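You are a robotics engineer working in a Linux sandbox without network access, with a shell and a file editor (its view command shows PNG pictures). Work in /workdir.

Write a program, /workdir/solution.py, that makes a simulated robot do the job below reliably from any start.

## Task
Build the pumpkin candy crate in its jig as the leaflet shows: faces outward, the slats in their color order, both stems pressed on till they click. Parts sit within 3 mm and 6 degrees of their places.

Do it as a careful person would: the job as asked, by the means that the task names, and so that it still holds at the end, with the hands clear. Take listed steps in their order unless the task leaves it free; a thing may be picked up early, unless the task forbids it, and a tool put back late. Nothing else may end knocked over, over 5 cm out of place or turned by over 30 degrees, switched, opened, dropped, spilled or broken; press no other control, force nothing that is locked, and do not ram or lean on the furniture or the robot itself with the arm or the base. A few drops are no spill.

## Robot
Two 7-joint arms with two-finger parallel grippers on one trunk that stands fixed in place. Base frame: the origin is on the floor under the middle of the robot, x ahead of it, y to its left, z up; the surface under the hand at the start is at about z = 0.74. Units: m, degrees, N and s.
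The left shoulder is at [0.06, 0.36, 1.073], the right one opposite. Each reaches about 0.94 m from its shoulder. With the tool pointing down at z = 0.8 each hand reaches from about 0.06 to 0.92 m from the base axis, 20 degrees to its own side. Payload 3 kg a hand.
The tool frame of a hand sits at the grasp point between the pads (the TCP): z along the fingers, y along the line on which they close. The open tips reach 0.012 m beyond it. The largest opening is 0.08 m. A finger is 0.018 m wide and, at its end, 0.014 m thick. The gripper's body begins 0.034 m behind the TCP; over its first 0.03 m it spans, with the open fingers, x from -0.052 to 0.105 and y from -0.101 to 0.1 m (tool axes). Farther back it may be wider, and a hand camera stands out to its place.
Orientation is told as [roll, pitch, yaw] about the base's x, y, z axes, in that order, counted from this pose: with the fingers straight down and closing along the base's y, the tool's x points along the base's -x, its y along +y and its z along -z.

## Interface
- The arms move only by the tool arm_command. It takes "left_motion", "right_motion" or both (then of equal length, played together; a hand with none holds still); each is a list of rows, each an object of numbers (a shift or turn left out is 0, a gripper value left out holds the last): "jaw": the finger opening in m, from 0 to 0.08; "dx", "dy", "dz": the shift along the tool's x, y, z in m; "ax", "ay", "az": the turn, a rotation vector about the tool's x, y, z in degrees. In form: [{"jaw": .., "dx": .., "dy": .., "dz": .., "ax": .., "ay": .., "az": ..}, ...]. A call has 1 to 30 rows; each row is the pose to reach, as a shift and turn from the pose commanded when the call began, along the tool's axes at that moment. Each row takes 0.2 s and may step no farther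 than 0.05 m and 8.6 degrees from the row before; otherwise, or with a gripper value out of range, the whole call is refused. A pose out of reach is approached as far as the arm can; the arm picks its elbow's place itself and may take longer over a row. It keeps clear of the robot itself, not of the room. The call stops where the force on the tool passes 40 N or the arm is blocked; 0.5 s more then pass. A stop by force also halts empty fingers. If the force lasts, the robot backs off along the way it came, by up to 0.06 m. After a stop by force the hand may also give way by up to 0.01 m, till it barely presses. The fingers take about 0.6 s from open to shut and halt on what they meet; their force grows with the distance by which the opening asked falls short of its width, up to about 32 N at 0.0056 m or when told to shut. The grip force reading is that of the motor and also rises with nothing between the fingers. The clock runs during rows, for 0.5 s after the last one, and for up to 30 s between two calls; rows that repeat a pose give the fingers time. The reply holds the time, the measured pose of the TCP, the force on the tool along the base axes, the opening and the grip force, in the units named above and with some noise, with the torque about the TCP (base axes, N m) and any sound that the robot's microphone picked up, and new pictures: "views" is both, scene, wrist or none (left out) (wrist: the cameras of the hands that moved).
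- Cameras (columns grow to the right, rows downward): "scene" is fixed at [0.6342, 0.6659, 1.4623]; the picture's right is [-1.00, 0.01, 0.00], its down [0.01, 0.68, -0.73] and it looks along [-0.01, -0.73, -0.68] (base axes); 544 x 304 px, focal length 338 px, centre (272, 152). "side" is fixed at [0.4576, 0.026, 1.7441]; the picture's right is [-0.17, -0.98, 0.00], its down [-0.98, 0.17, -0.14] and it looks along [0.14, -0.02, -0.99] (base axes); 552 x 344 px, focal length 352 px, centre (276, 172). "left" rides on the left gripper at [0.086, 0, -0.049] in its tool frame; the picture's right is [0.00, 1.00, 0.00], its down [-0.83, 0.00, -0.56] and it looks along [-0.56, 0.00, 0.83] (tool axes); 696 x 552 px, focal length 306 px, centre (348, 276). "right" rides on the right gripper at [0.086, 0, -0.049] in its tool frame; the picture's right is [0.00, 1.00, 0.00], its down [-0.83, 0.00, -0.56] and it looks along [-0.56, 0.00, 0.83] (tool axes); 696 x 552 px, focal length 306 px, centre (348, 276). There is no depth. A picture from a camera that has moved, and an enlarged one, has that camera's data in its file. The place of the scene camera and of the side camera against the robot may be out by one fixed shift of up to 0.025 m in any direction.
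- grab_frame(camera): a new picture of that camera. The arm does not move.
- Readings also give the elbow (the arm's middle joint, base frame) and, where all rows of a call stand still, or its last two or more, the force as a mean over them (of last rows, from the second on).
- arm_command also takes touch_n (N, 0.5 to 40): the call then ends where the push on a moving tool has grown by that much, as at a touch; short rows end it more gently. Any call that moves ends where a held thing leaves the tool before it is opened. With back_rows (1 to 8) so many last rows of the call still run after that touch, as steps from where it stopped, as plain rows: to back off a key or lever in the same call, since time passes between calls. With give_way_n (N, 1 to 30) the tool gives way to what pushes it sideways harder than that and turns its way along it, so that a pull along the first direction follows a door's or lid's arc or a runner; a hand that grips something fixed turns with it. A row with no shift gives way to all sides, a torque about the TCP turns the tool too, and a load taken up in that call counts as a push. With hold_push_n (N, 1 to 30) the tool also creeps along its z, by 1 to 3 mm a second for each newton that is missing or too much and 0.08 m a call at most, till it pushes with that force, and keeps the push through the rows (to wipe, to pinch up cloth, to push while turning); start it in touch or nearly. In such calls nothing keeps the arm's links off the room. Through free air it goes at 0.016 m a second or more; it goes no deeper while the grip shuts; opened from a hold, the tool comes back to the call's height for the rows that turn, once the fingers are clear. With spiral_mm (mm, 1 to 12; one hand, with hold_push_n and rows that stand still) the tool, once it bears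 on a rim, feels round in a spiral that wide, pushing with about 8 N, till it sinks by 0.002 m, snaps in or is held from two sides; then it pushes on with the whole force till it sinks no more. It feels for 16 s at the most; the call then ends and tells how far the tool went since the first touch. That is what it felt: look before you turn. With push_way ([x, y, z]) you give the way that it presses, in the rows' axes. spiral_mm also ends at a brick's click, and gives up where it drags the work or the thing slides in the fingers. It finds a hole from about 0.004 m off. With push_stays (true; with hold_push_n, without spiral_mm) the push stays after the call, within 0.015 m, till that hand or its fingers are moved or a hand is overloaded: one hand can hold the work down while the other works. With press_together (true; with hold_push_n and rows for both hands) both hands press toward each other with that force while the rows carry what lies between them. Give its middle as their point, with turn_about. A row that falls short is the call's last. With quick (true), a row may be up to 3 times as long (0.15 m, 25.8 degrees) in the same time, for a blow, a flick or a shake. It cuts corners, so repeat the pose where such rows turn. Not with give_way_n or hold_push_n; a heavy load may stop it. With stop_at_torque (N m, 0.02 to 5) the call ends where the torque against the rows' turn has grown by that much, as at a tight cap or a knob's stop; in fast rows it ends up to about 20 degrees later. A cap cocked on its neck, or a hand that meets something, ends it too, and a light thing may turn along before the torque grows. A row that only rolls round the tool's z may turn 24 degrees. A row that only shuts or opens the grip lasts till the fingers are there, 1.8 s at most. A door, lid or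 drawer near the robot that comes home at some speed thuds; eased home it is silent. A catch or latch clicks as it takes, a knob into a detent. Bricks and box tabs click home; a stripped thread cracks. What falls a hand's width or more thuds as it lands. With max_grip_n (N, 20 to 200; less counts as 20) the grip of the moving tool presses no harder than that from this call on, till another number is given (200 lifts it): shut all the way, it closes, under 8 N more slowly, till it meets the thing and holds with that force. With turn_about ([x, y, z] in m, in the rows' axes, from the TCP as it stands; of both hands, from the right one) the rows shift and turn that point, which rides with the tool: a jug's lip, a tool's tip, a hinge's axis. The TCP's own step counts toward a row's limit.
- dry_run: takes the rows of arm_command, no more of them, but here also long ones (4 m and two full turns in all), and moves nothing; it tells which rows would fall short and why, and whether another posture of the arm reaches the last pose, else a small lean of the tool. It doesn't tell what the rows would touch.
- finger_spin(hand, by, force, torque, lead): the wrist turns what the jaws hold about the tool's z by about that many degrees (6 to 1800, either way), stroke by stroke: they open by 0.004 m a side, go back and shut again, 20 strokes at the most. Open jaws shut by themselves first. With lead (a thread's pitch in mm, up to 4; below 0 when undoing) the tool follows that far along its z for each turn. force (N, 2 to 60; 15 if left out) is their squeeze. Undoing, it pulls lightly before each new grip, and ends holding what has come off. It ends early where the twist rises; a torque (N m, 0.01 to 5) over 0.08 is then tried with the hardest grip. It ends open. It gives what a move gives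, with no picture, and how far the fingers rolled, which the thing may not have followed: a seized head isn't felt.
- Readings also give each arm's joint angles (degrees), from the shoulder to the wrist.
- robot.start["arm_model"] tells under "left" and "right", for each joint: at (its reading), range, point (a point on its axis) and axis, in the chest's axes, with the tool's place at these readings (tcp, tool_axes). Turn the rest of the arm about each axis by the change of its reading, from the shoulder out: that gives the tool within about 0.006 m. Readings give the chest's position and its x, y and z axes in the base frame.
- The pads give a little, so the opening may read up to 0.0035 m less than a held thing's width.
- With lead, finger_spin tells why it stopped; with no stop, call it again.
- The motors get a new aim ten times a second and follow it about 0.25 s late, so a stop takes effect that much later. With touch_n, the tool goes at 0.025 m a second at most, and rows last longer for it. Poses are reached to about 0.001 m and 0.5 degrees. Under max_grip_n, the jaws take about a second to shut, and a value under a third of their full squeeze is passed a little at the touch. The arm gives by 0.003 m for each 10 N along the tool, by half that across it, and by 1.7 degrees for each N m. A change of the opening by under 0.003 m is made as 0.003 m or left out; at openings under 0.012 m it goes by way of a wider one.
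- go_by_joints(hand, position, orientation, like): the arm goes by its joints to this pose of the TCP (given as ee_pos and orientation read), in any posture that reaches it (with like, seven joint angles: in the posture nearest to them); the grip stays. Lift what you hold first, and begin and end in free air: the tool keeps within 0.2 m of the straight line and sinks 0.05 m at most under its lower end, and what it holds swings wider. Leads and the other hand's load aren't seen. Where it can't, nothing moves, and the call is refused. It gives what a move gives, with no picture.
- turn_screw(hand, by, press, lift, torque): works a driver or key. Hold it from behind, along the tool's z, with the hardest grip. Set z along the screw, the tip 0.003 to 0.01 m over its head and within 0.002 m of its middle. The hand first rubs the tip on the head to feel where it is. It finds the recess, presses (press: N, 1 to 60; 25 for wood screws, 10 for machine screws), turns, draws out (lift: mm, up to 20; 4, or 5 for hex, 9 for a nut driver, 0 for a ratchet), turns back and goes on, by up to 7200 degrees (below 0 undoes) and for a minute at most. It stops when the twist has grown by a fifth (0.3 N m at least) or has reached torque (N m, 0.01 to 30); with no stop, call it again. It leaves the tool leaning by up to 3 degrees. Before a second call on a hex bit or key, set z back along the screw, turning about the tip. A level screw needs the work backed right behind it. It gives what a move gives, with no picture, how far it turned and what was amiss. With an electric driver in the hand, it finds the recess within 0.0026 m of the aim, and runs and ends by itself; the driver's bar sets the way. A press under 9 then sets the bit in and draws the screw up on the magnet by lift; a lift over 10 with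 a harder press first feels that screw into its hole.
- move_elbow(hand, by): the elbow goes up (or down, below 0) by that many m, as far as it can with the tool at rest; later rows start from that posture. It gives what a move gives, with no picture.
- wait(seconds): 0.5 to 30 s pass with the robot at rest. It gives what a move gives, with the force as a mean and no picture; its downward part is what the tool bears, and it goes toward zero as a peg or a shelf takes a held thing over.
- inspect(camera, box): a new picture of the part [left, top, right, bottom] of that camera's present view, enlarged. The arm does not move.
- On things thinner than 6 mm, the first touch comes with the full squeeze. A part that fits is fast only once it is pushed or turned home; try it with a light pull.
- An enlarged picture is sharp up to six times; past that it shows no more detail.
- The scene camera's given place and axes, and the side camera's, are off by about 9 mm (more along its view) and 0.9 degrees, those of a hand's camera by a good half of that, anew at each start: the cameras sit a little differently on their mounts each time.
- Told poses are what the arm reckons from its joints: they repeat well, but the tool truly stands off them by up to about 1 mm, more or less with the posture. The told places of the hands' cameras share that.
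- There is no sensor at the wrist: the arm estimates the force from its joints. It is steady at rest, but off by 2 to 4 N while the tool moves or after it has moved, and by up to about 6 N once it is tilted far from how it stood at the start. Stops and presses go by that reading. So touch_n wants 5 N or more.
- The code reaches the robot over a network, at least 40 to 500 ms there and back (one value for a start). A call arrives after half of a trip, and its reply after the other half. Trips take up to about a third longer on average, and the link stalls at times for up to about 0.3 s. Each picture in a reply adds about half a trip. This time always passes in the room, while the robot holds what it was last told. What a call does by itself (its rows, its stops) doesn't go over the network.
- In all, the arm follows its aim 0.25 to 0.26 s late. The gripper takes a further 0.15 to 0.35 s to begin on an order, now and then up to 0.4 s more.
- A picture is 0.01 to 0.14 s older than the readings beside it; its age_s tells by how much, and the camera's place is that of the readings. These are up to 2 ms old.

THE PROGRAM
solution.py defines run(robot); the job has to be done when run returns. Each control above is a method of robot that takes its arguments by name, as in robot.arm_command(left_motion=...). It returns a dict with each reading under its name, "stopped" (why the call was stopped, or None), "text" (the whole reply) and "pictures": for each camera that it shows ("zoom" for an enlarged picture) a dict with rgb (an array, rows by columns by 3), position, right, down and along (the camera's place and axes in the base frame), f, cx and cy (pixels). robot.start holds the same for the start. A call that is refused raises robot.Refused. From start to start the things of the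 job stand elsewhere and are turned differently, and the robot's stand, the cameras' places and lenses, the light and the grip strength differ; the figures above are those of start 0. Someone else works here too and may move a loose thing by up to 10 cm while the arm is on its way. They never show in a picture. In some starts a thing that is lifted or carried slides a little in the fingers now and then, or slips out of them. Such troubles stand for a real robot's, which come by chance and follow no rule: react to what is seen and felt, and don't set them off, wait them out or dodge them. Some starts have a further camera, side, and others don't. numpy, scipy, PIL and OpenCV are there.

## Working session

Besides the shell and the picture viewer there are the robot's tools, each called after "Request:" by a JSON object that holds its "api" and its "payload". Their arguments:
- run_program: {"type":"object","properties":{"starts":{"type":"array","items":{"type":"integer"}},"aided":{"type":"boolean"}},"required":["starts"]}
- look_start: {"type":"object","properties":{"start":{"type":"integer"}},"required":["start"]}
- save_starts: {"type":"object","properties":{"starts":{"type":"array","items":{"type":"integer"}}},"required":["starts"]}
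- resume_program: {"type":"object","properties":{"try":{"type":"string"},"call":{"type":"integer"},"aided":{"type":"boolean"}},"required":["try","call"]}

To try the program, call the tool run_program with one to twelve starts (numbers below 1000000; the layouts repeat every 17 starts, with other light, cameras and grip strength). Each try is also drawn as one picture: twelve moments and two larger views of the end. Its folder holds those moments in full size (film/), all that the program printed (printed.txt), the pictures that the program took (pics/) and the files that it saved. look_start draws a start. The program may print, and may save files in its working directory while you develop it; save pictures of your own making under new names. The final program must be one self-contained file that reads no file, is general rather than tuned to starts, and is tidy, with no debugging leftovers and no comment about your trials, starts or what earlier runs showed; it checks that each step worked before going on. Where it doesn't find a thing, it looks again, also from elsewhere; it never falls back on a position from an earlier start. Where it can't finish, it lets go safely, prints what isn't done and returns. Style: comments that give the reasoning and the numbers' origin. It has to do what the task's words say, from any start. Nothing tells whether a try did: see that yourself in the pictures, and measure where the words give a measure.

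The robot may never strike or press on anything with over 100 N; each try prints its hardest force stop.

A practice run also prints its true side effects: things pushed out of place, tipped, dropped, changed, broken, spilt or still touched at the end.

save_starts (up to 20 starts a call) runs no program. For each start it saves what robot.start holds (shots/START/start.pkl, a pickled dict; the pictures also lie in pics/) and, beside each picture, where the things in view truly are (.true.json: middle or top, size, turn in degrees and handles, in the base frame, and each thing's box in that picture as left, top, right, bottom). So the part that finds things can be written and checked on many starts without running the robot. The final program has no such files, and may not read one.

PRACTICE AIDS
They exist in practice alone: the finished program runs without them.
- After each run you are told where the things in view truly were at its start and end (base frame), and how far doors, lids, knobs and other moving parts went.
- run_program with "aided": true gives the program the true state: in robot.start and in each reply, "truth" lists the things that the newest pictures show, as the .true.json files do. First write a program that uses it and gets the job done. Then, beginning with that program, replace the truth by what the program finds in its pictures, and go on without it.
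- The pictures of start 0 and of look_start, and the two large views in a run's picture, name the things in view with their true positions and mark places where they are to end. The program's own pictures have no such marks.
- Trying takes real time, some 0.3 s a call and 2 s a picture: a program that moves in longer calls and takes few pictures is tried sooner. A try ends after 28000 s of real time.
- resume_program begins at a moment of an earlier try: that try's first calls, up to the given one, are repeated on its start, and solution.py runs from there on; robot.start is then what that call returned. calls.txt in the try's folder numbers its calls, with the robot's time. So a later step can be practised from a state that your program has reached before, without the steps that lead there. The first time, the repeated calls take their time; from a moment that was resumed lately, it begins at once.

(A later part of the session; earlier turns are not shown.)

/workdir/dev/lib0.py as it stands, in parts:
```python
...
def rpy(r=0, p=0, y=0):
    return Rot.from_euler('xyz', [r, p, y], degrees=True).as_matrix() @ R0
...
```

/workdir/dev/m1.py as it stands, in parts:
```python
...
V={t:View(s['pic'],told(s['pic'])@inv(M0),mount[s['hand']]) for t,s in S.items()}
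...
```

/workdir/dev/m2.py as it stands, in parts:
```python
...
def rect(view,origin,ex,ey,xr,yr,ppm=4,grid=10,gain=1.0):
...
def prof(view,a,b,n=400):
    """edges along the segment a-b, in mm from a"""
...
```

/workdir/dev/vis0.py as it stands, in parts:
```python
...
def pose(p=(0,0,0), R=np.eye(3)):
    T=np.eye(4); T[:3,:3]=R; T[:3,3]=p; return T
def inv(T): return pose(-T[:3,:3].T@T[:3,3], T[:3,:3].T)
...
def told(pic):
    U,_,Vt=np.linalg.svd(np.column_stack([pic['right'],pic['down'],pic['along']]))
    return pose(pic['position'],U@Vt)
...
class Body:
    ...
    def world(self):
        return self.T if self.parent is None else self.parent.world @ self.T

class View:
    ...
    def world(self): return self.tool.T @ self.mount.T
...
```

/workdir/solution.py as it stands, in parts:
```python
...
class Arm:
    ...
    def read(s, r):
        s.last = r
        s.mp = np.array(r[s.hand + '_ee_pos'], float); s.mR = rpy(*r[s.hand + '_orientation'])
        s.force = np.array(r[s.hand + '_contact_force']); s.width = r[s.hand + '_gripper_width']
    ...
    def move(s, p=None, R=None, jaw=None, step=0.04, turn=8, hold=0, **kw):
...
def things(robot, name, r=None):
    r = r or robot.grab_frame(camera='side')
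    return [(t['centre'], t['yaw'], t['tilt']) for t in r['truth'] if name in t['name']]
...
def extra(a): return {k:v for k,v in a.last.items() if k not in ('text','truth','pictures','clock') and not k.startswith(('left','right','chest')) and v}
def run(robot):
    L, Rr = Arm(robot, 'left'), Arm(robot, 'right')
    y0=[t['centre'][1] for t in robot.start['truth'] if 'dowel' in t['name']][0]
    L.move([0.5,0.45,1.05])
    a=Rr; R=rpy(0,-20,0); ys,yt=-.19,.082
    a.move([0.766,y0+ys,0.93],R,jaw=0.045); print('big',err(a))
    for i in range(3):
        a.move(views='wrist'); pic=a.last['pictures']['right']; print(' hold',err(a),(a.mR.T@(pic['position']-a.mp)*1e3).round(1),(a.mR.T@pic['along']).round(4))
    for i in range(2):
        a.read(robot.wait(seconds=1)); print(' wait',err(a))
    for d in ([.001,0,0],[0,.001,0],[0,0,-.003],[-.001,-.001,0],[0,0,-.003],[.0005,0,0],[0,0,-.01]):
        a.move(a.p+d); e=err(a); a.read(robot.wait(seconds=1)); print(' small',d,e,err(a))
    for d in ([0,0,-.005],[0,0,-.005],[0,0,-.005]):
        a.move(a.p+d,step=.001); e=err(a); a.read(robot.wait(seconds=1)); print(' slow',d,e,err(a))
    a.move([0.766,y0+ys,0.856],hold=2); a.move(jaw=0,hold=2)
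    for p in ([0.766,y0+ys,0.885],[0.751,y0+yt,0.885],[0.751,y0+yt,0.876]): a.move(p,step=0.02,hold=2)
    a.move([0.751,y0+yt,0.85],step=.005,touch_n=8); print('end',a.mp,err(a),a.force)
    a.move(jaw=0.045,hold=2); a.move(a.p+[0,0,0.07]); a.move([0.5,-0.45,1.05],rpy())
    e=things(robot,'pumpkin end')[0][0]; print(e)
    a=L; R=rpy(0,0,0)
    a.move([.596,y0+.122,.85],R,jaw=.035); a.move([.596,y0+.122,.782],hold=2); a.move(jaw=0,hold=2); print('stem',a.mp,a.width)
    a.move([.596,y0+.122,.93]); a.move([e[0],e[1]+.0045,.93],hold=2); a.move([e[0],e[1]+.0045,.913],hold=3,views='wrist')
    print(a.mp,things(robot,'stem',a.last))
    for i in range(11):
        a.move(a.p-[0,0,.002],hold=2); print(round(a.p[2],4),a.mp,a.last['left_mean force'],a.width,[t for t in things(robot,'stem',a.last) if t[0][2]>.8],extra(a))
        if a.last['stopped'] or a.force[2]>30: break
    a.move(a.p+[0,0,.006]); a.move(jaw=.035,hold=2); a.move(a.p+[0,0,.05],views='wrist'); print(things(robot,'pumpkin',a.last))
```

```bash
cd /workdir; cat runs/007_start0/calls.txt | head -60 | tr '\n' ';'; cp solution.py dev/exp7.py
python3 - <<'E'
src=open('/workdir/dev/exp7.py').read()
head=src[:src.index('def run(robot):')]
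open('/workdir/dev/head0.py','w').write(head)
open('/workdir/solution.py','w').write(head+'''
def run(robot):
    a=Arm(robot,'left')
    print(a.mp, a.width, robot.start['text'][:1500])
    for i in range(16):
        a.move(a.p-[0,0,.002],hold=2); print(round(a.p[2],4),a.mp,a.last['left_mean force'],a.width,extra(a))
        if a.last['stopped'] or a.force[2]>34: break
    print(a.last['text'])
    print(list(a.last))
    a.move(a.p+[0,0,.02]); a.move(jaw=.035,hold=2); a.move(a.p+[0,0,.05],views='wrist'); print(things(robot,'pumpkin',a.last))
''')
E
```

```text
1 2.4 s arm_command;2 4.5 s arm_command;3 5.3 s arm_command;4 6.2 s arm_command;5 7.0 s arm_command;6 8.6 s wait;7 10.2 s wait;8 11.0 s arm_command;9 12.5 s wait;10 13.4 s arm_command;11 14.9 s wait;12 15.7 s arm_command;13 17.3 s wait;14 18.1 s arm_command;15 19.7 s wait;16 20.4 s arm_command;17 22.0 s wait;18 22.8 s arm_command;19 24.4 s wait;20 25.2 s arm_command;21 26.8 s wait;22 28.6 s arm_command;23 30.2 s wait;24 32.0 s arm_command;25 33.5 s wait;26 35.3 s arm_command;27 36.9 s wait;28 38.3 s arm_command;29 39.9 s arm_command;30 41.2 s arm_command;31 45.0 s arm_command;32 46.2 s arm_command;33 48.1 s arm_command;34 49.6 s arm_command;35 50.6 s arm_command;36 54.5 s arm_command;37 54.6 s grab_frame;38 57.9 s arm_command;39 60.0 s arm_command;40 61.6 s arm_command;41 63.0 s arm_command;42 64.8 s arm_command;43 66.2 s arm_command;44 67.4 s arm_command;45 68.6 s arm_command;46 69.8 s arm_command;47 71.0 s arm_command;48 72.2 s arm_command;49 73.3 s arm_command;50 74.5 s arm_command;51 75.7 s arm_command;52 76.8 s arm_command;53 78.0 s arm_command;54 79.2 s arm_command;55 80.0 s arm_command;56 82.0 s arm_command;57 83.0 s arm_command;
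```

Request:
{"api": "resume_program", "payload": {"try": "007_start0", "call": 48, "aided": true}}

```text
start 0: the program ran to its end; ended at 92 s after 17 calls; force stops 1, the hardest at 59 N; side effects: none; picture: runs/008_start0/film.png
truly, at the start (base frame, m): pumpkin end middle [0.766, -0.18, 0.815], turned 90.0 degrees; crate divider middle [0.606, -0.18, 0.794], turned -90.0 degrees; pumpkin end middle [0.766, -0.265, 0.815], turned -90.0 degrees; crate divider middle [0.606, -0.265, 0.794], turned -90.0 degrees; black crate slat middle [0.66, 0.245, 0.765], turned -90.0 degrees; black crate slat middle [0.786, 0.245, 0.765], turned -90.0 degrees; green crate slat middle [0.576, 0.245, 0.765], turned -90.0 degrees; green crate slat middle [0.702, 0.245, 0.765], turned -90.0 degrees; purple crate slat middle [0.618, 0.245, 0.765], turned -90.0 degrees; purple crate slat middle [0.744, 0.245, 0.765], turned -90.0 degrees; dowel handle middle [0.595, 0.01, 0.765], turned -90.0 degrees; pumpkin stem middle [0.596, 0.132, 0.772], turned -90.0 degrees; pumpkin stem middle [0.631, -0.102, 0.76], turned 105.0 degrees; folded orange t-shirt middle [0.706, 0.496, 0.771], turned -89.0 degrees; folded orange t-shirt middle [0.716, 0.5, 0.75], turned -91.0 degrees; crate assembly board middle [0.701, 0.01, 0.753], turned -90.0 degrees
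truly, at the end (base frame, m): pumpkin end middle [0.751, 0.092, 0.817], turned 90.0 degrees; crate divider middle [0.606, -0.18, 0.794], turned -90.0 degrees; pumpkin end middle [0.766, -0.265, 0.815], turned -90.0 degrees; crate divider middle [0.606, -0.265, 0.794], turned -90.0 degrees; black crate slat middle [0.66, 0.245, 0.765], turned -90.0 degrees; black crate slat middle [0.786, 0.245, 0.765], turned -90.0 degrees; green crate slat middle [0.576, 0.245, 0.765], turned -90.0 degrees; green crate slat middle [0.702, 0.245, 0.765], turned -90.0 degrees; purple crate slat middle [0.618, 0.245, 0.765], turned -90.0 degrees; purple crate slat middle [0.744, 0.245, 0.765], turned -90.0 degrees; dowel handle middle [0.595, 0.01, 0.765], turned -90.0 degrees; pumpkin stem middle [0.751, 0.097, 0.89], turned -90.0 degrees; pumpkin stem middle [0.631, -0.102, 0.76], turned 105.0 degrees; crate floor middle [0.752, 0.01, 0.759], turned -90.0 degrees; crate assembly board middle [0.701, 0.01, 0.753], turned -90.0 degrees; crate leaflet middle [1.021, 0.074, 0.873], turned -102.0 degrees
33
left_gripper_force: 31.8
left_joint angles: [16.6, 45.4, 5.9, 76.9, -5.1, 57
0.8979 [0.753  0.0956 0.8979] [-7.05, 2.9, 32.22] 0.0233 {}
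left stopped: stopped in row 3 (left hand): the force on the tool passed its limit at 59 N (the readings are from after the stop); the commanded pose is now the measured one
0.8935 [0.7537 0.0951 0.8935] [-4.73, 2.31, 31.32] 0.0244 {'stopped': 'stopped in row 3 (left hand): the force on the tool passed its limit at 59 N (the readings are from after the stop); the commanded pose is now the measured one', 'stops so far': '1, the hardest at 59 N', 'stopped in row 3 (left hand)': 'the force on the tool passed its limit at 59 N (the readings are from after the stop); the commanded pose is now the measured one'}
clock: 88.8
left_ee_pos: [0.7537, 0.0951, 0.8935]
left_orientation: [-0.3, -0.6, 0.1]
left_contact_force: [-0.8, 1.2, 1.9]
left_mean force: [-4.73, 2.31, 31.32]
left_wrist_torque: [0.06, 0.07, -0.08]
left_gripper_width: 0.0244
left_gripper_force: 32.1
left_joint angles: [16.6, 45.7, 5.9, 76.7, -5.0, 57.1, 23.4]
left_elbow: [0.3291, 0.271, 1.2349]
right_ee_pos: [0.4986, -0.4491, 1.0509]
right_orientation: [-0.1, 0.1, -0.2]
right_contact_force: [1.0, -1.6, -0.6]
right_mean force: [1.43, -1.22, -0.91]
right_wrist_torque: [0.22, 0.06, -0.04]
right_gripper_width: 0.0451
right_gripper_force: 0.1
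right_joint angles: [1.6, -16.2, -12.6, 139.0, -4.2, 57.0, -8.0]
right_elbow: [0.0502, -0.378, 1.3989]
left joints allow a turn about the tool's z of: [250.0, -110.0]
chest position: [-0.0, 0.0001, 1.073]
chest axes: [[1.0, 0.0, 0.0], [0.0, 1.0, 0.0], [0.0, 0.0, 1.0]]
stops so far: 1, the hardest at 59 N
stopped in row 3 (left hand): the force on the tool passed its limit at 59 N (the readings are from after the stop); the commanded pose is now the measured one
['stopped', 'text', 'clock', 'left_ee_pos', 'left_orientation', 'left_contact_force', 'left_mean force', 'left_wrist_torque', 'left_gripper_width', 'left_gripper_force', 'left_joint angles', 'left_elbow', 'right_ee_pos', 'right_orientation', 'right_contact_force', 'right_mean force', 'right_wrist_torque', 'right_gripper_width', 'right_gripper_force', 'right_joint angles', 'right_elbow', "left joints allow a turn about the tool's z of", 'chest position', 'chest axes', 'stops so far', 'stopped in row 3 (left hand)', 'truth', 'pictures']
[([0.751, 0.092, 0.817], 90.0, 0), ([0.766, -0.265, 0.815], -90.0, 0), ([0.751, 0.097, 0.89], -90.0, 0), ([0.631, -0.102, 0.76], 105.0, 103)]
```

```bash
cd /workdir; cut -c1-250 runs/008_start0/printed.txt | sed -n 1,60p
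```

```text
[0.7513 0.0965 0.903 ] 0.0226 clock: 72.2
left_ee_pos: [0.7513, 0.0965, 0.903]
left_orientation: [0.1, 0.1, 0.1]
left_contact_force: [1.6, 0.3, -0.3]
left_mean force: [1.53, 0.28, -0.33]
left_wrist_torque: [0.1, 0.15, -0.05]
left_gripper_width: 0.0226
left_gripper_force: 32.2
left_joint angles: [16.6, 45.0, 5.9, 76.3, -5.0, 59.0, 23.5]
left_elbow: [0.3269, 0.271, 1.238]
right_ee_pos: [0.4984, -0.4491, 1.0509]
right_orientation: [-0.1, 0.1, -0.2]
right_contact_force: [1.4, -1.2, -0.8]
right_mean force: [1.33, -1.24, -0.87]
right_wrist_torque: [0.09, 0.03, 0.06]
right_gripper_width: 0.0451
right_gripper_force: 0.0
right_joint angles: [1.6, -16.2, -12.6, 139.0, -4.2, 57.0, -8.0]
right_elbow: [0.0502, -0.378, 1.3989]
left joints allow a turn about the tool's z of: [250.0, -110.0]
chest position: [0.0, -0.0, 1.0729]
chest axes: [[1.0, 0.0, 0.0], [0.0, 1.0, 0.0], [0.0, 0.0, 1.0]]
0.901 [0.7515 0.0964 0.9012] [0.31, 1.09, 0.03] 0.0226 {}
0.899 [0.7516 0.0963 0.9012] [-0.42, 1.35, 2.74] 0.0226 {}
0.897 [0.7517 0.0962 0.9011] [-1.81, 1.81, 5.93] 0.0226 {}
0.895 [0.7519 0.0961 0.9011] [-2.98, 2.22, 9.13] 0.0226 {}
0.893 [0.7519 0.0961 0.901 ] [-1.52, 2.43, 11.54] 0.0226 {}
0.891 [0.752 0.096 0.901] [-2.61, 2.8, 14.72] 0.0222 {}
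0.889 [0.752  0.0959 0.901 ] [-3.93, 3.26, 17.87] 0.0222 {}
0.887 [0.752  0.096  0.9002] [-5.19, 2.8, 19.99] 0.0222 {'heard': 'snap'}
0.885 [0.752  0.0957 0.9002] [-6.05, 3.77, 23.18] 0.0222 {}
0.883 [0.7521 0.0958 0.9001] [-7.31, 3.48, 26.33] 0.0222 {}
0.881 [0.7522 0.0954 0.8999] [-9.04, 4.32, 28.58] 0.0222 {}
0.879 [0.7524 0.0954 0.8989] [-7.81, 4.31, 30.96] 0.0229 {}
SHORT 0.021 1.0 {'stopped': None, 'clock': 87.5, 'left_ee_pos': [0.753, 0.0956, 0.8979], 'left_orientation': [-0.2, -0.9, 0.1], 'left_contact_force': [-7.3, 2.8, 32.3], 'left_mean force': [-7.05, 2.9, 32.22], 'left_wrist_torque': [0.2, 0.1, -0.07], '
left_ee_pos: [0.753, 0.0956, 0.8979]
left_orientation: [-0.2, -0.9, 0.1]
left_contact_force: [-7.3, 2.8, 32.3]
left_mean force: [-7.05, 2.9, 32.22]
left_wrist_torque: [0.2, 0.1, -0.07]
left_gripper_width: 0.0233
left_gripper_force: 31.8
left_joint angles: [16.6, 45.4, 5.9, 76.9, -5.1, 57
0.8979 [0.753  0.0956 0.8979] [-7.05, 2.9, 32.22] 0.0233 {}
left stopped: stopped in row 3 (left hand): the force on the tool passed its limit at 59 N (the readings are from after the stop); the commanded pose is now the measured one
0.8935 [0.7537 0.0951 0.8935] [-4.73, 2.31, 31.32] 0.0244 {'stopped': 'stopped in row 3 (left hand): the force on the tool passed its limit at 59 N (the readings are from after the stop); the commanded pose is now the measured one', 'stops so far': '
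clock: 88.8
left_ee_pos: [0.7537, 0.0951, 0.8935]
left_orientation: [-0.3, -0.6, 0.1]
left_contact_force: [-0.8, 1.2, 1.9]
left_mean force: [-4.73, 2.31, 31.32]
left_wrist_torque: [0.06, 0.07, -0.08]
left_gripper_width: 0.0244
left_gripper_force: 32.1
left_joint angles: [16.6, 45.7, 5.9, 76.7, -5.0, 57.1, 23.4]
left_elbow: [0.3291, 0.271, 1.2349]
right_ee_pos: [0.4986, -0.4491, 1.0509]
right_orientation: [-0.1, 0.1, -0.2]
right_contact_force: [1.0, -1.6, -0.6]
right_mean force: [1.43, -1.22, -0.91]
```

```bash
cd /workdir
cat dev/m2.py | head -40; python3 - <<'E'
import sys; sys.path.insert(0,'dev')
from vis0 import *
from lib0 import rpy
import pickle
for n in (0,1,2,3,7):
    s=pickle.load(open(f'shots/{n}/start.pkl','rb'))
    for h in ('left','right'):
        p=s['pictures'][h]; T=pose(s[h+'_ee_pos'],rpy(*s[h+'_orientation'])); M=inv(T)@told(p)
        print(n,h,(M[:3,3]*1e3).round(2),Rot.from_matrix(M[:3,:3]).as_euler('xyz',degrees=True).round(2),p['f'],p['cx'],p['cy'],p['rgb'].shape,s[h+'_ee_pos'],s[h+'_orientation'])
    p=s['pictures']['scene']; print('   ',np.round(p['position'],3),np.round(p['along'],2),p['f'],list(s['pictures']))
print(p['position'],p['right'])
E
```

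```text
import sys; sys.path.insert(0,'dev')
from m1 import *
mt,tt=pickle.load(open('/tmp/cal.pkl','rb'))
for h in mt: mount[h].T=mt[h]
for t in tt: V[t].tool.T=tt[t]
def rect(view,origin,ex,ey,xr,yr,ppm=4,grid=10,gain=1.0):
    a=np.arange(xr[0]*ppm,xr[1]*ppm)/ppm; b=np.arange(yr[1]*ppm,yr[0]*ppm,-1)/ppm
    X=np.array(origin)+a[None,:,None]*1e-3*np.array(ex)+b[:,None,None]*1e-3*np.array(ey)
    im=np.clip(view.colours(view.pixels(X))*gain,0,255).astype(np.uint8).copy()
    for g in range(-400,400,grid):
        u=int((g-xr[0])*ppm); v=int((yr[1]-g)*ppm)
        if 0<=u<im.shape[1]:
            im[::4,u]=(0,255,255); cv2.putText(im,str(g),(u+2,10),0,.35,(255,255,0))
        if 0<=v<im.shape[0]:
            im[v,::4]=(0,255,255); cv2.putText(im,str(g),(1,v-2),0,.35,(255,255,0))
    return im
def prof(view,a,b,n=400):
    """edges along the segment a-b, in mm from a"""
    a=np.array(a,float);b=np.array(b,float);s=np.linspace(0,1,n)
    c=np.log(view.colours(view.pixels(a+s[None,:,None]*(b-a)))[0]+25)
    px=np.linalg.norm(view.pixels(a)-view.pixels(b))/n
    g=np.linalg.norm(gaussian_filter1d(c,0.9/px,axis=0,order=1),axis=1)/px
    k=[i for i in range(1,n-1) if g[i]>g[i-1] and g[i]>=g[i+1] and g[i]>0.04]
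    ax=np.argmax(abs(b-a))
    return [(round(float((a+s[i]*(b-a))[ax]*1e3),1),round(float(g[i]),2)) for i in k]
if __name__=='__main__':
  for t in ('floor0_z','floor1_z','floor3_z'):
    v=V[t]
    print(t,'y',[(round(a-10,1),g) for a,g in prof(v,[.751,-.105,.769],[.751,.125,.769],4000)])
    for y in (.092,.036): print('  x',[(round(a-751,1),g) for a,g in prof(v,[.68,y,.769],[.82,y,.769],2000)])
  a=rect(V['ends1_z'],[.766,-.19,.767],[1,0,0],[0,0,1],(-85,85),(-5,120),gain=1.5)
  b=rect(V['ends2_z'],[.766,-.255,.767],[1,0,0],[0,0,1],(-85,85),(-5,120),gain=1.5)
  c=rect(V['ends0_z'],[.766,-.2225,.879],[0,1,0],[1,0,0],(-60,60),(-20,20),ppm=11,gain=1.5,grid=5)
  c=np.pad(c,((0,0),(0,a.shape[1]*2-c.shape[1]),(0,0)))
  Image.fromarray(np.vstack([np.hstack([a,b]),c])).save('/tmp/a.png')
0 left [ 85.6  -0.8 -49. ] [-3.424e+01  7.000e-02  8.991e+01] 306.3 348.0 276.0 (552, 696, 3) [0.5571, 0.2847, 1.0488] [0.0, 0.0, 0.0]
0 right [ 86.3   0.1 -47.9] [-3.421e+01  6.000e-02  8.992e+01] 306.3 348.0 276.0 (552, 696, 3) [0.5267, -0.2347, 1.0875] [0.0, 0.0, 0.0]
    [0.634 0.666 1.462] [-0.01 -0.73 -0.68] 338.2 ['scene', 'right', 'left', 'side']
1 left [ 85.7  -0.8 -49.2] [-3.425e+01 -5.000e-02  9.006e+01] 306.3 348.0 276.0 (552, 696, 3) [0.5329, 0.2095, 1.0272] [0.0, 0.0, 0.0]
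1 right [ 86.52   0.45 -47.85] [-3.428e+01 -5.000e-02  9.013e+01] 306.3 348.0 276.0 (552, 696, 3) [0.6106, -0.2021, 1.0257] [0.0, -0.1, 0.1]
    [0.977 0.587 1.438] [-0.42 -0.59 -0.69] 308.2 ['scene', 'right', 'left', 'side']
2 left [ 85.42  -0.85 -49.15] [-3.407e+01 -7.000e-02  9.004e+01] 306.3 348.0 276.0 (552, 696, 3) [0.5233, 0.2498, 1.0077] [0.0, -0.1, 0.1]
2 right [ 87.3   0.1 -47.4] [-3.413e+01 -2.000e-02  9.004e+01] 306.3 348.0 276.0 (552, 696, 3) [0.6306, -0.2864, 1.0284] [0.0, 0.0, 0.0]
    [0.804 0.566 1.547] [-0.25 -0.54 -0.8 ] 295.0 ['scene', 'right', 'left', 'side']
3 left [ 85.51  -0.75 -49.25] [-3.421e+01 -7.000e-02  9.003e+01] 306.3 348.0 276.0 (552, 696, 3) [0.5057, 0.1865, 0.9974] [0.0, -0.1, -0.1]
3 right [ 86.2    0.13 -47.9 ] [-34.28  -0.09  89.97] 306.3 348.0 276.0 (552, 696, 3) [0.6069, -0.331, 1.0778] [0.1, 0.0, 0.1]
    [0.552 0.701 1.341] [ 0.08 -0.81 -0.58] 340.9 ['scene', 'right', 'left', 'side']
7 left [ 85.6   -0.64 -48.9 ] [-3.424e+01  4.000e-02  8.996e+01] 306.3 348.0 276.0 (552, 696, 3) [0.5921, 0.13, 1.0465] [-0.1, 0.0, 0.1]
7 right [ 86.3   0.1 -47.8] [-3.419e+01  6.000e-02  8.998e+01] 306.3 348.0 276.0 (552, 696, 3) [0.4991, -0.3348, 1.0651] [0.0, 0.0, 0.0]
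    [ 0.617 -0.59   1.614] [ 0.01  0.55 -0.83] 373.2 ['scene', 'right', 'left', 'side']
[ 0.617  -0.5904  1.6145] [ 0.9998 -0.0223  0.    ]
```

```bash
cd /workdir; cat > /tmp/r.py <<'E'
import sys; sys.path.insert(0,'dev')
from m2 import *
print([(t,v.world[:3,3].round(2)) for t,v in V.items() if not t.endswith('_z')])
a=rect(V['floor0'],[.751,.01,.755],[0,-1,0],[1,0,0],(-340,340),(-220,140),ppm=2,grid=20,gain=1.3)
b=rect(V['ends0'],[.751,.01,.767],[0,-1,0],[1,0,0],(-340,340),(-220,140),ppm=2,grid=20,gain=1.3)
Image.fromarray(np.vstack([a,b])).save('/tmp/a.png')
E
python3 dev/m1.py >/dev/null; python3 /tmp/r.py
```

```text
[('floor0', array([0.6 , 0.01, 0.98])), ('floor1', array([0.7 , 0.15, 0.99])), ('floor2', array([0.58, 0.11, 0.94])), ('floor3', array([ 0.67, -0.12,  0.98])), ('slats0', array([0.53, 0.25, 0.98])), ('slats1', array([0.66, 0.39, 0.98])), ('dowel0', array([0.46, 0.01, 0.96])), ('stem0', array([0.43, 0.14, 0.89])), ('dowel1', array([0.51, 0.16, 0.93])), ('ends0', array([ 0.65, -0.22,  1.02])), ('ends1', array([ 0.71, -0.32,  1.02])), ('ends2', array([ 0.71, -0.12,  1.02])), ('held_end', array([ 0.68, -0.18,  0.91])), ('end_face', array([0.6, 0.2, 1. ])), ('grip_a', array([0.6 , 0.2 , 1.07])), ('grip_b', array([0.6 , 0.26, 1.05])), ('end_back', array([0.6, 0.2, 1. ])), ('div_face', array([0.6 , 0.2 , 1.02])), ('div_edge', array([0.6 , 0.2 , 1.02]))]
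```

View /tmp/a.png

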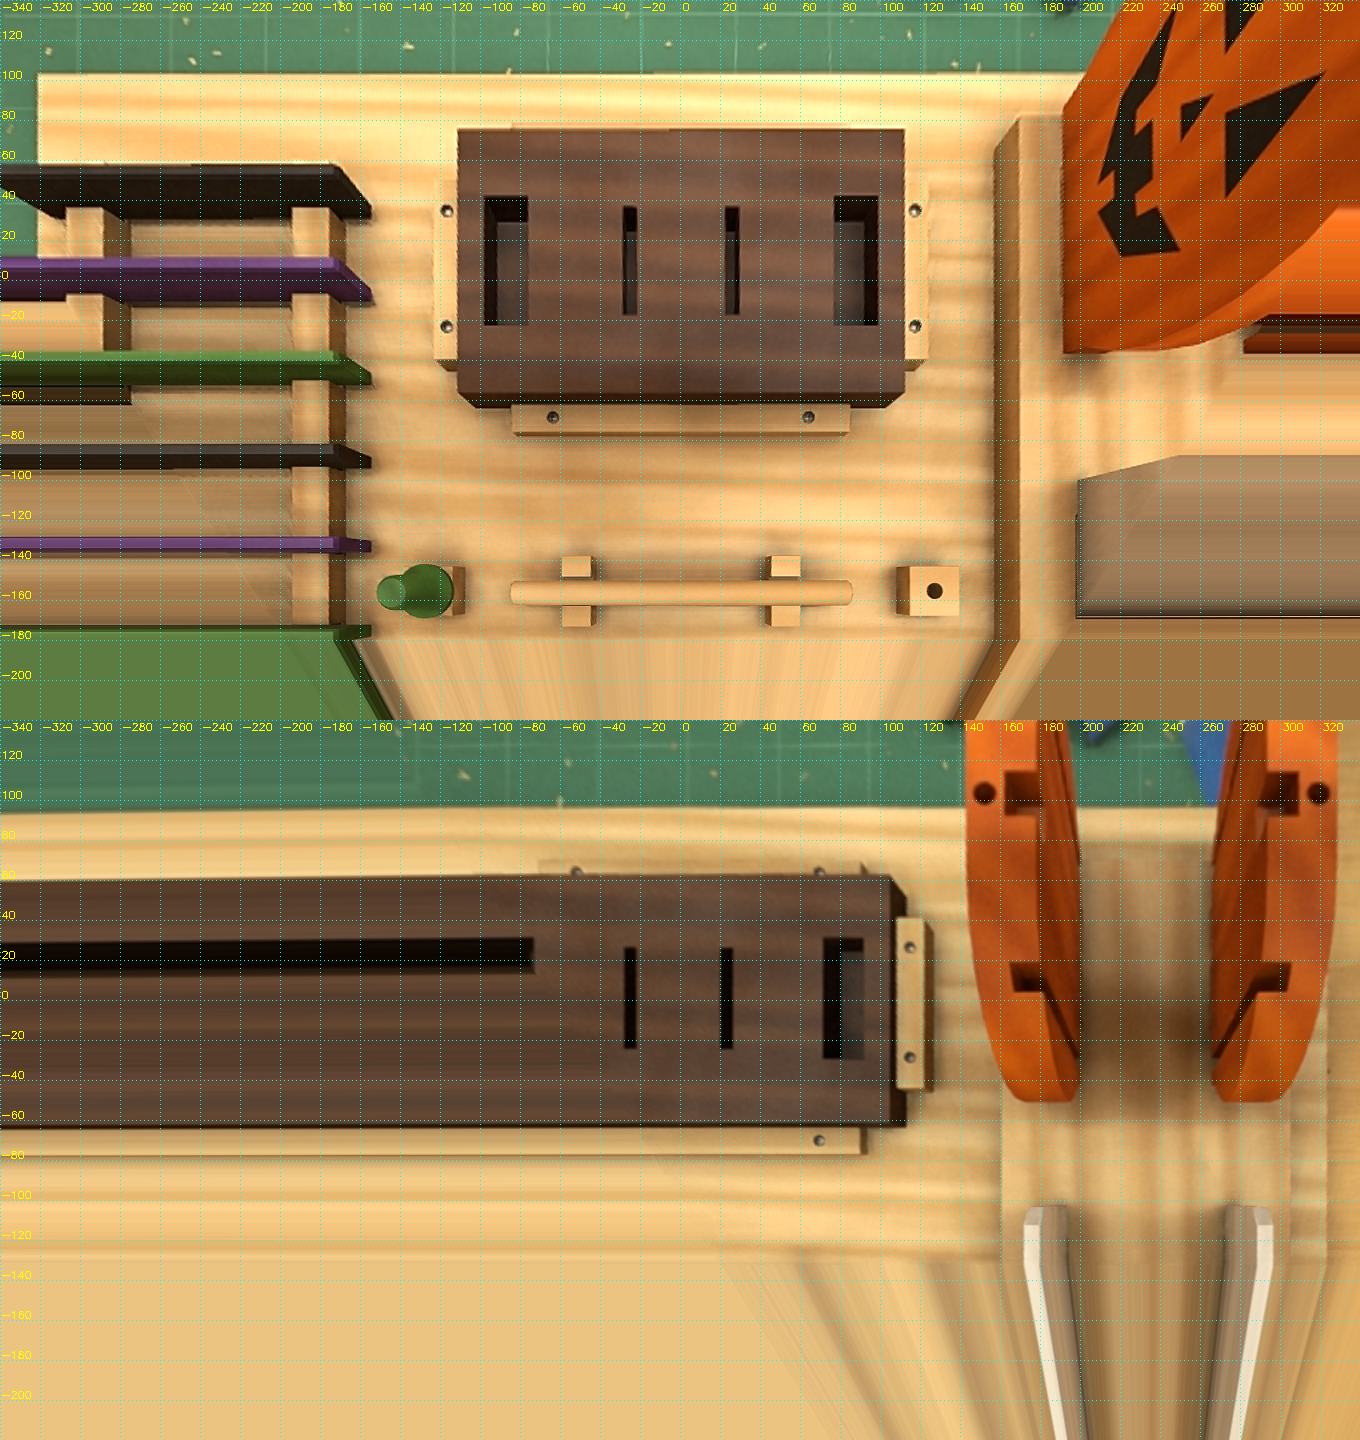

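```bash
cd /workdir; python3 - <<'E'
import pickle,json
s=pickle.load(open('shots/3/start.pkl','rb'))
print(json.dumps(s['arm_model']['left'])[:1500]); print([k for k in s])
for n in range(17):
    s=pickle.load(open(f'shots/{n}/start.pkl','rb'))
    th={}
    import glob
    L=[]
    for f in glob.glob(f'shots/{n}/pics/*.true.json'):
        for t in json.load(open(f))['things']:
            k=(t['name'],tuple(t['centre']))
            th[k]=t
    y0=[t['centre'][1] for t in th.values() if 'board' in t['name']][0]
    print(n,y0,s['chest position'],[(round(t['centre'][0]*1e3-751),round((t['centre'][1]-y0)*1e3),round(t['centre'][2]*1e3-769),t['yaw'],t['tilt']) for t in th.values() if 'stem' in t['name'] and t['tilt']>5],[(t['centre'],t['yaw']) for t in th.values() if 'crate leaflet' in t['name']])
E
cat > /tmp/r.py <<'E'
import sys; sys.path.insert(0,'dev')
from m2 import *
def P(t,a,b):
    a=np.array(a)/1e3+[.751,.01,.769]; b=np.array(b)/1e3+[.751,.01,.769]; ax=np.argmax(abs(b-a))
    print(t,[(round(v-[751,10,769][ax],1),g) for v,g in prof(V[t],a,b,1500)])
P('ends0',(-100,-130,-2),(-100,-340,-2)); P('ends0',(0,-232,-2),(120,-232,-2)); P('floor3',(-100,-130,-2),(-100,-340,-2)); P('floor3',(-100,-170,-2),(-230,-170,-2))
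P('floor0',(-100,-130,-2),(-100,-200,-2));P('floor0',(-100,-130,-20),(-100,-200,-20))
P('floor0',(-50,0,-8),(-100,0,-8));P('floor2',(-50,0,-8),(-100,0,-8));P('floor0',(0,90,-8),(0,130,-8));P('floor1',(0,90,-8),(0,130,-8));P('floor3',(0,-90,-8),(0,-130,-8))
P('slats0',(-220,179,-7),(80,179,-7));P('slats1',(-220,291,-7),(80,291,-7))
E
python3 /tmp/r.py
```

```text
{"at": [16.43, -6.3, 4.82, 137.61, 0.69, 48.58, 20.61], "range": [[-164.0, 164.0], [-99.0, 99.0], [-164.0, 164.0], [6.0, 174.0], [-164.0, 164.0], [-33.0, 179.0], [-209.0, 119.0]], "point": [[0.06, 0.36, 0.0], [0.06, 0.36, 0.0], [0.0268, 0.3698, 0.3141], [0.1032, 0.34, 0.3231], [0.4234, 0.2176, 0.1314], [0.4234, 0.2176, 0.1314], [0.5058, 0.1864, 0.0245]], "axis": [[0.0, 0.0, -1.0], [0.2828, 0.9592, 0.0], [0.1052, -0.031, -0.994], [0.3619, 0.9322, 0.0092], [-0.7021, 0.266, 0.6605], [0.3544, 0.9351, 0.0001], [-0.0013, 0.0004, 1.0]], "slides": [false, false, false, false, false, false, false], "tcp": [0.5059, 0.1864, -0.0755], "tool_axes": [[-1.0, 0.0026, -0.0013], [0.0026, 1.0, -0.0004], [0.0013, -0.0004, -1.0]]}
['stopped', 'text', 'clock', 'left_ee_pos', 'left_orientation', 'left_contact_force', 'left_wrist_torque', 'left_gripper_width', 'left_gripper_force', 'left_joint angles', 'left_elbow', 'right_ee_pos', 'right_orientation', 'right_contact_force', 'right_wrist_torque', 'right_gripper_width', 'right_gripper_force', 'right_joint angles', 'right_elbow', 'chest position', 'chest axes', 'pictures', 'arm_model']
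0 0.01 [0.0, -0.0, 1.0729] [(-120, -112, -9, 105.0, 103)] []
1 0.01 [-0.0001, -0.0, 1.0728] [(168, -138, -18, -172.0, 103)] []
ends0 [(-160.5, 0.16), (-177.2, 0.04), (-271.6, 0.06), (-279.5, 0.06), (-305.8, 0.05), (-323.2, 0.13)]
ends0 [(4.6, 0.04), (80.1, 0.08), (83.2, 0.07), (96.5, 0.35), (107.7, 0.04)]
floor3 [(-184.5, 0.08), (-186.2, 0.2), (-186.9, 0.18), (-187.9, 0.07), (-189.4, 0.06), (-192.8, 0.09), (-193.6, 0.14), (-245.0, 0.28), (-246.0, 0.11), (-246.7, 0.08), (-272.2, 0.04), (-273.0, 0.07), (-273.6, 0.16), (-274.2, 0.1), (-285.2, 0.04), (-285.9, 0.04), (-314.6, 0.05), (-321.2, 0.18), (-321.8, 0.18), (-328.9, 0.06)]
floor3 [(-151.0, 0.06), (-152.7, 0.05), (-154.5, 0.3), (-157.3, 0.05), (-158.2, 0.5), (-178.5, 0.23), (-179.4, 0.17), (-209.4, 0.39), (-219.9, 0.37), (-224.1, 0.05)]
floor0 [(-142.7, 0.05), (-145.4, 0.07), (-148.4, 0.4), (-152.0, 0.05), (-154.6, 0.06), (-158.3, 0.06), (-160.6, 0.45), (-177.4, 0.04), (-192.9, 0.06), (-197.7, 0.26)]
floor0 [(-157.4, 0.08), (-160.9, 0.31), (-166.8, 0.05), (-169.6, 0.06), (-174.2, 0.44), (-190.3, 0.06)]
floor0 [(-58.7, 0.2), (-62.5, 0.08), (-64.5, 0.68), (-73.8, 0.05), (-75.6, 0.04), (-77.7, 0.26), (-80.0, 0.2), (-82.7, 0.08)]
floor2 [(-56.1, 0.46), (-62.6, 0.12), (-64.7, 0.98), (-74.2, 0.04), (-78.4, 0.38), (-80.4, 0.09), (-82.2, 0.32), (-84.6, 0.06)]
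floor0 [(90.8, 0.06), (95.6, 0.68), (106.9, 0.08), (108.8, 0.58), (120.5, 0.15)]
floor1 [(90.7, 0.08), (103.5, 0.51), (105.3, 0.84), (108.4, 0.08), (119.1, 0.47), (120.6, 0.26), (123.6, 0.05)]
floor3 [(-90.9, 0.21), (-103.8, 0.59), (-105.3, 0.95), (-107.9, 0.05), (-118.9, 0.3), (-120.2, 0.1), (-121.7, 0.06), (-123.2, 0.04)]
slats0 [(-210.8, 0.43), (-197.2, 0.29), (-195.2, 0.44), (-182.4, 0.07), (-179.2, 0.58), (-174.6, 0.28), (-168.6, 0.24), (-160.0, 0.05), (-140.1, 0.04), (-137.3, 0.72), (-128.5, 0.38), (-123.9, 0.26), (-117.1, 0.04), (-95.1, 1.1), (-92.7, 0.08), (-89.5, 0.06), (-85.5, 0.14), (-83.1, 0.39), (-80.5, 0.11), (-78.5, 0.66), (-53.1, 0.86), (-50.7, 0.12), (-48.1, 0.05), (-46.1, 0.05), (-42.3, 0.05), (-40.1, 0.18), (-37.7, 0.43), (-33.1, 0.33), (-30.9, 0.05), (-14.1, 0.05), (-11.3, 0.88), (-9.1, 0.18), (-3.5, 0.05), (7.8, 0.3), (10.6, 0.09), (12.4, 0.38), (30.8, 1.01), (33.6, 0.11), (49.6, 0.11), (53.0, 0.42), (55.8, 0.23), (58.0, 0.91), (60.6, 0.06), (73.8, 0.04), (77.8, 0.07)]
slats1 [(-217.8, 0.36), (-203.6, 0.52), (-201.8, 0.04), (-198.0, 0.06), (-194.6, 0.06), (-184.0, 0.32), (-179.4, 0.31), (-175.8, 0.05), (-171.2, 0.75), (-167.8, 0.05), (-158.2, 0.04), (-141.9, 0.05), (-139.1, 0.32), (-133.7, 0.39), (-129.3, 0.68), (-98.1, 0.04), (-94.7, 0.79), (-93.1, 0.37), (-88.7, 0.29), (-87.1, 0.71), (-55.9, 0.04), (-52.7, 0.81), (-50.7, 0.11), (-47.7, 0.37), (-42.5, 0.34), (-10.7, 0.81), (-8.9, 0.16), (-2.3, 0.33), (2.3, 0.29), (31.4, 1.08), (33.4, 0.08), (36.0, 0.04), (43.2, 0.39), (48.2, 0.57), (56.2, 0.07), (74.8, 0.04)]Traceback (most recent call last):
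  File "<stdin>", line 13, in <module>
IndexError: list index out of range
```

```bash
cd /workdir; python3 - <<'E'
import pickle,json,glob
for n in range(17):
    s=pickle.load(open(f'shots/{n}/start.pkl','rb'))
    th={}
    for f in glob.glob(f'shots/{n}/pics/*.true.json'):
        for t in json.load(open(f))['things']:
            th[(t['name'],tuple(t['centre']))]=t
    y0=[t['centre'][1] for t in th.values() if 'dowel' in t['name'] or 'floor' in t['name']][0]
    print(n,y0,[(round(t['centre'][0]*1e3-751),round((t['centre'][1]-y0)*1e3),round(t['centre'][2]*1e3-769),t['yaw'],t['tilt']) for t in th.values() if 'stem' in t['name']],[(t['centre'],t['yaw']) for t in th.values() if 'crate leaflet' in t['name']])
print({t['name']:(t['centre'],t['size'],t['yaw']) for t in th.values() if 'crate' not in t['name'] and 'pumpkin' not in t['name']})
E
```

```text
0 0.01 [(-155, 122, 3, -90.0, 0), (-120, -112, -9, 105.0, 103)] []
1 0.01 [(-155, 122, 3, -90.0, 0), (168, -138, -18, -172.0, 103)] []
2 0.06 [(-155, 122, 3, -90.0, 0), (-108, -134, -9, 159.0, 103)] []
3 0.01 [(-91, -58, -9, 100.0, 103), (-155, -122, 3, -90.0, 0)] []
4 0.06 [(-188, 122, -9, 170.0, 103), (6, -141, -9, 3.0, 103)] []
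5 -0.09 [(-155, 122, 3, -90.0, 0), (-70, -135, -9, 19.0, 103)] []
6 0.06 [(-155, 122, 3, -90.0, 0), (-18, -346, -18, -87.0, 103)] []
7 -0.09 [(-155, 122, 3, -90.0, 0), (-232, -226, -18, 176.0, 103)] []
8 -0.09 [(-155, 122, 3, -90.0, 0), (-183, -76, -9, 113.0, 103)] []
9 0.06 [(-155, 122, 3, -90.0, 0), (-106, -115, -9, 164.0, 103)] []
10 -0.04 [(-155, 122, 3, -90.0, 0), (-113, -141, -9, -18.0, 103)] []
11 -0.04 [(-179, 110, -9, 34.0, 103), (97, -137, -9, 32.0, 103)] []
12 -0.09 [(-155, 122, 3, -90.0, 0), (-201, -127, -9, -116.0, 103)] []
13 -0.09 [(-155, 122, 3, -90.0, 0), (-187, -136, -9, 141.0, 103)] []
14 -0.04 [(-155, 122, 3, -90.0, 0), (-78, -327, -9, 11.0, 103)] []
15 -0.04 [(-155, 122, 3, -90.0, 0), (-132, -141, -8, -38.0, 108)] []
16 0.06 [(-155, 122, 3, -90.0, 0), (81, -139, -9, -174.0, 103)] []
{'dowel handle': ([0.595, 0.06, 0.765], [0.16, 0.012, 0.012], -90.0), 'folded orange t-shirt': ([0.706, 0.546, 0.771], [0.189, 0.229, 0.021], -89.0)}
```

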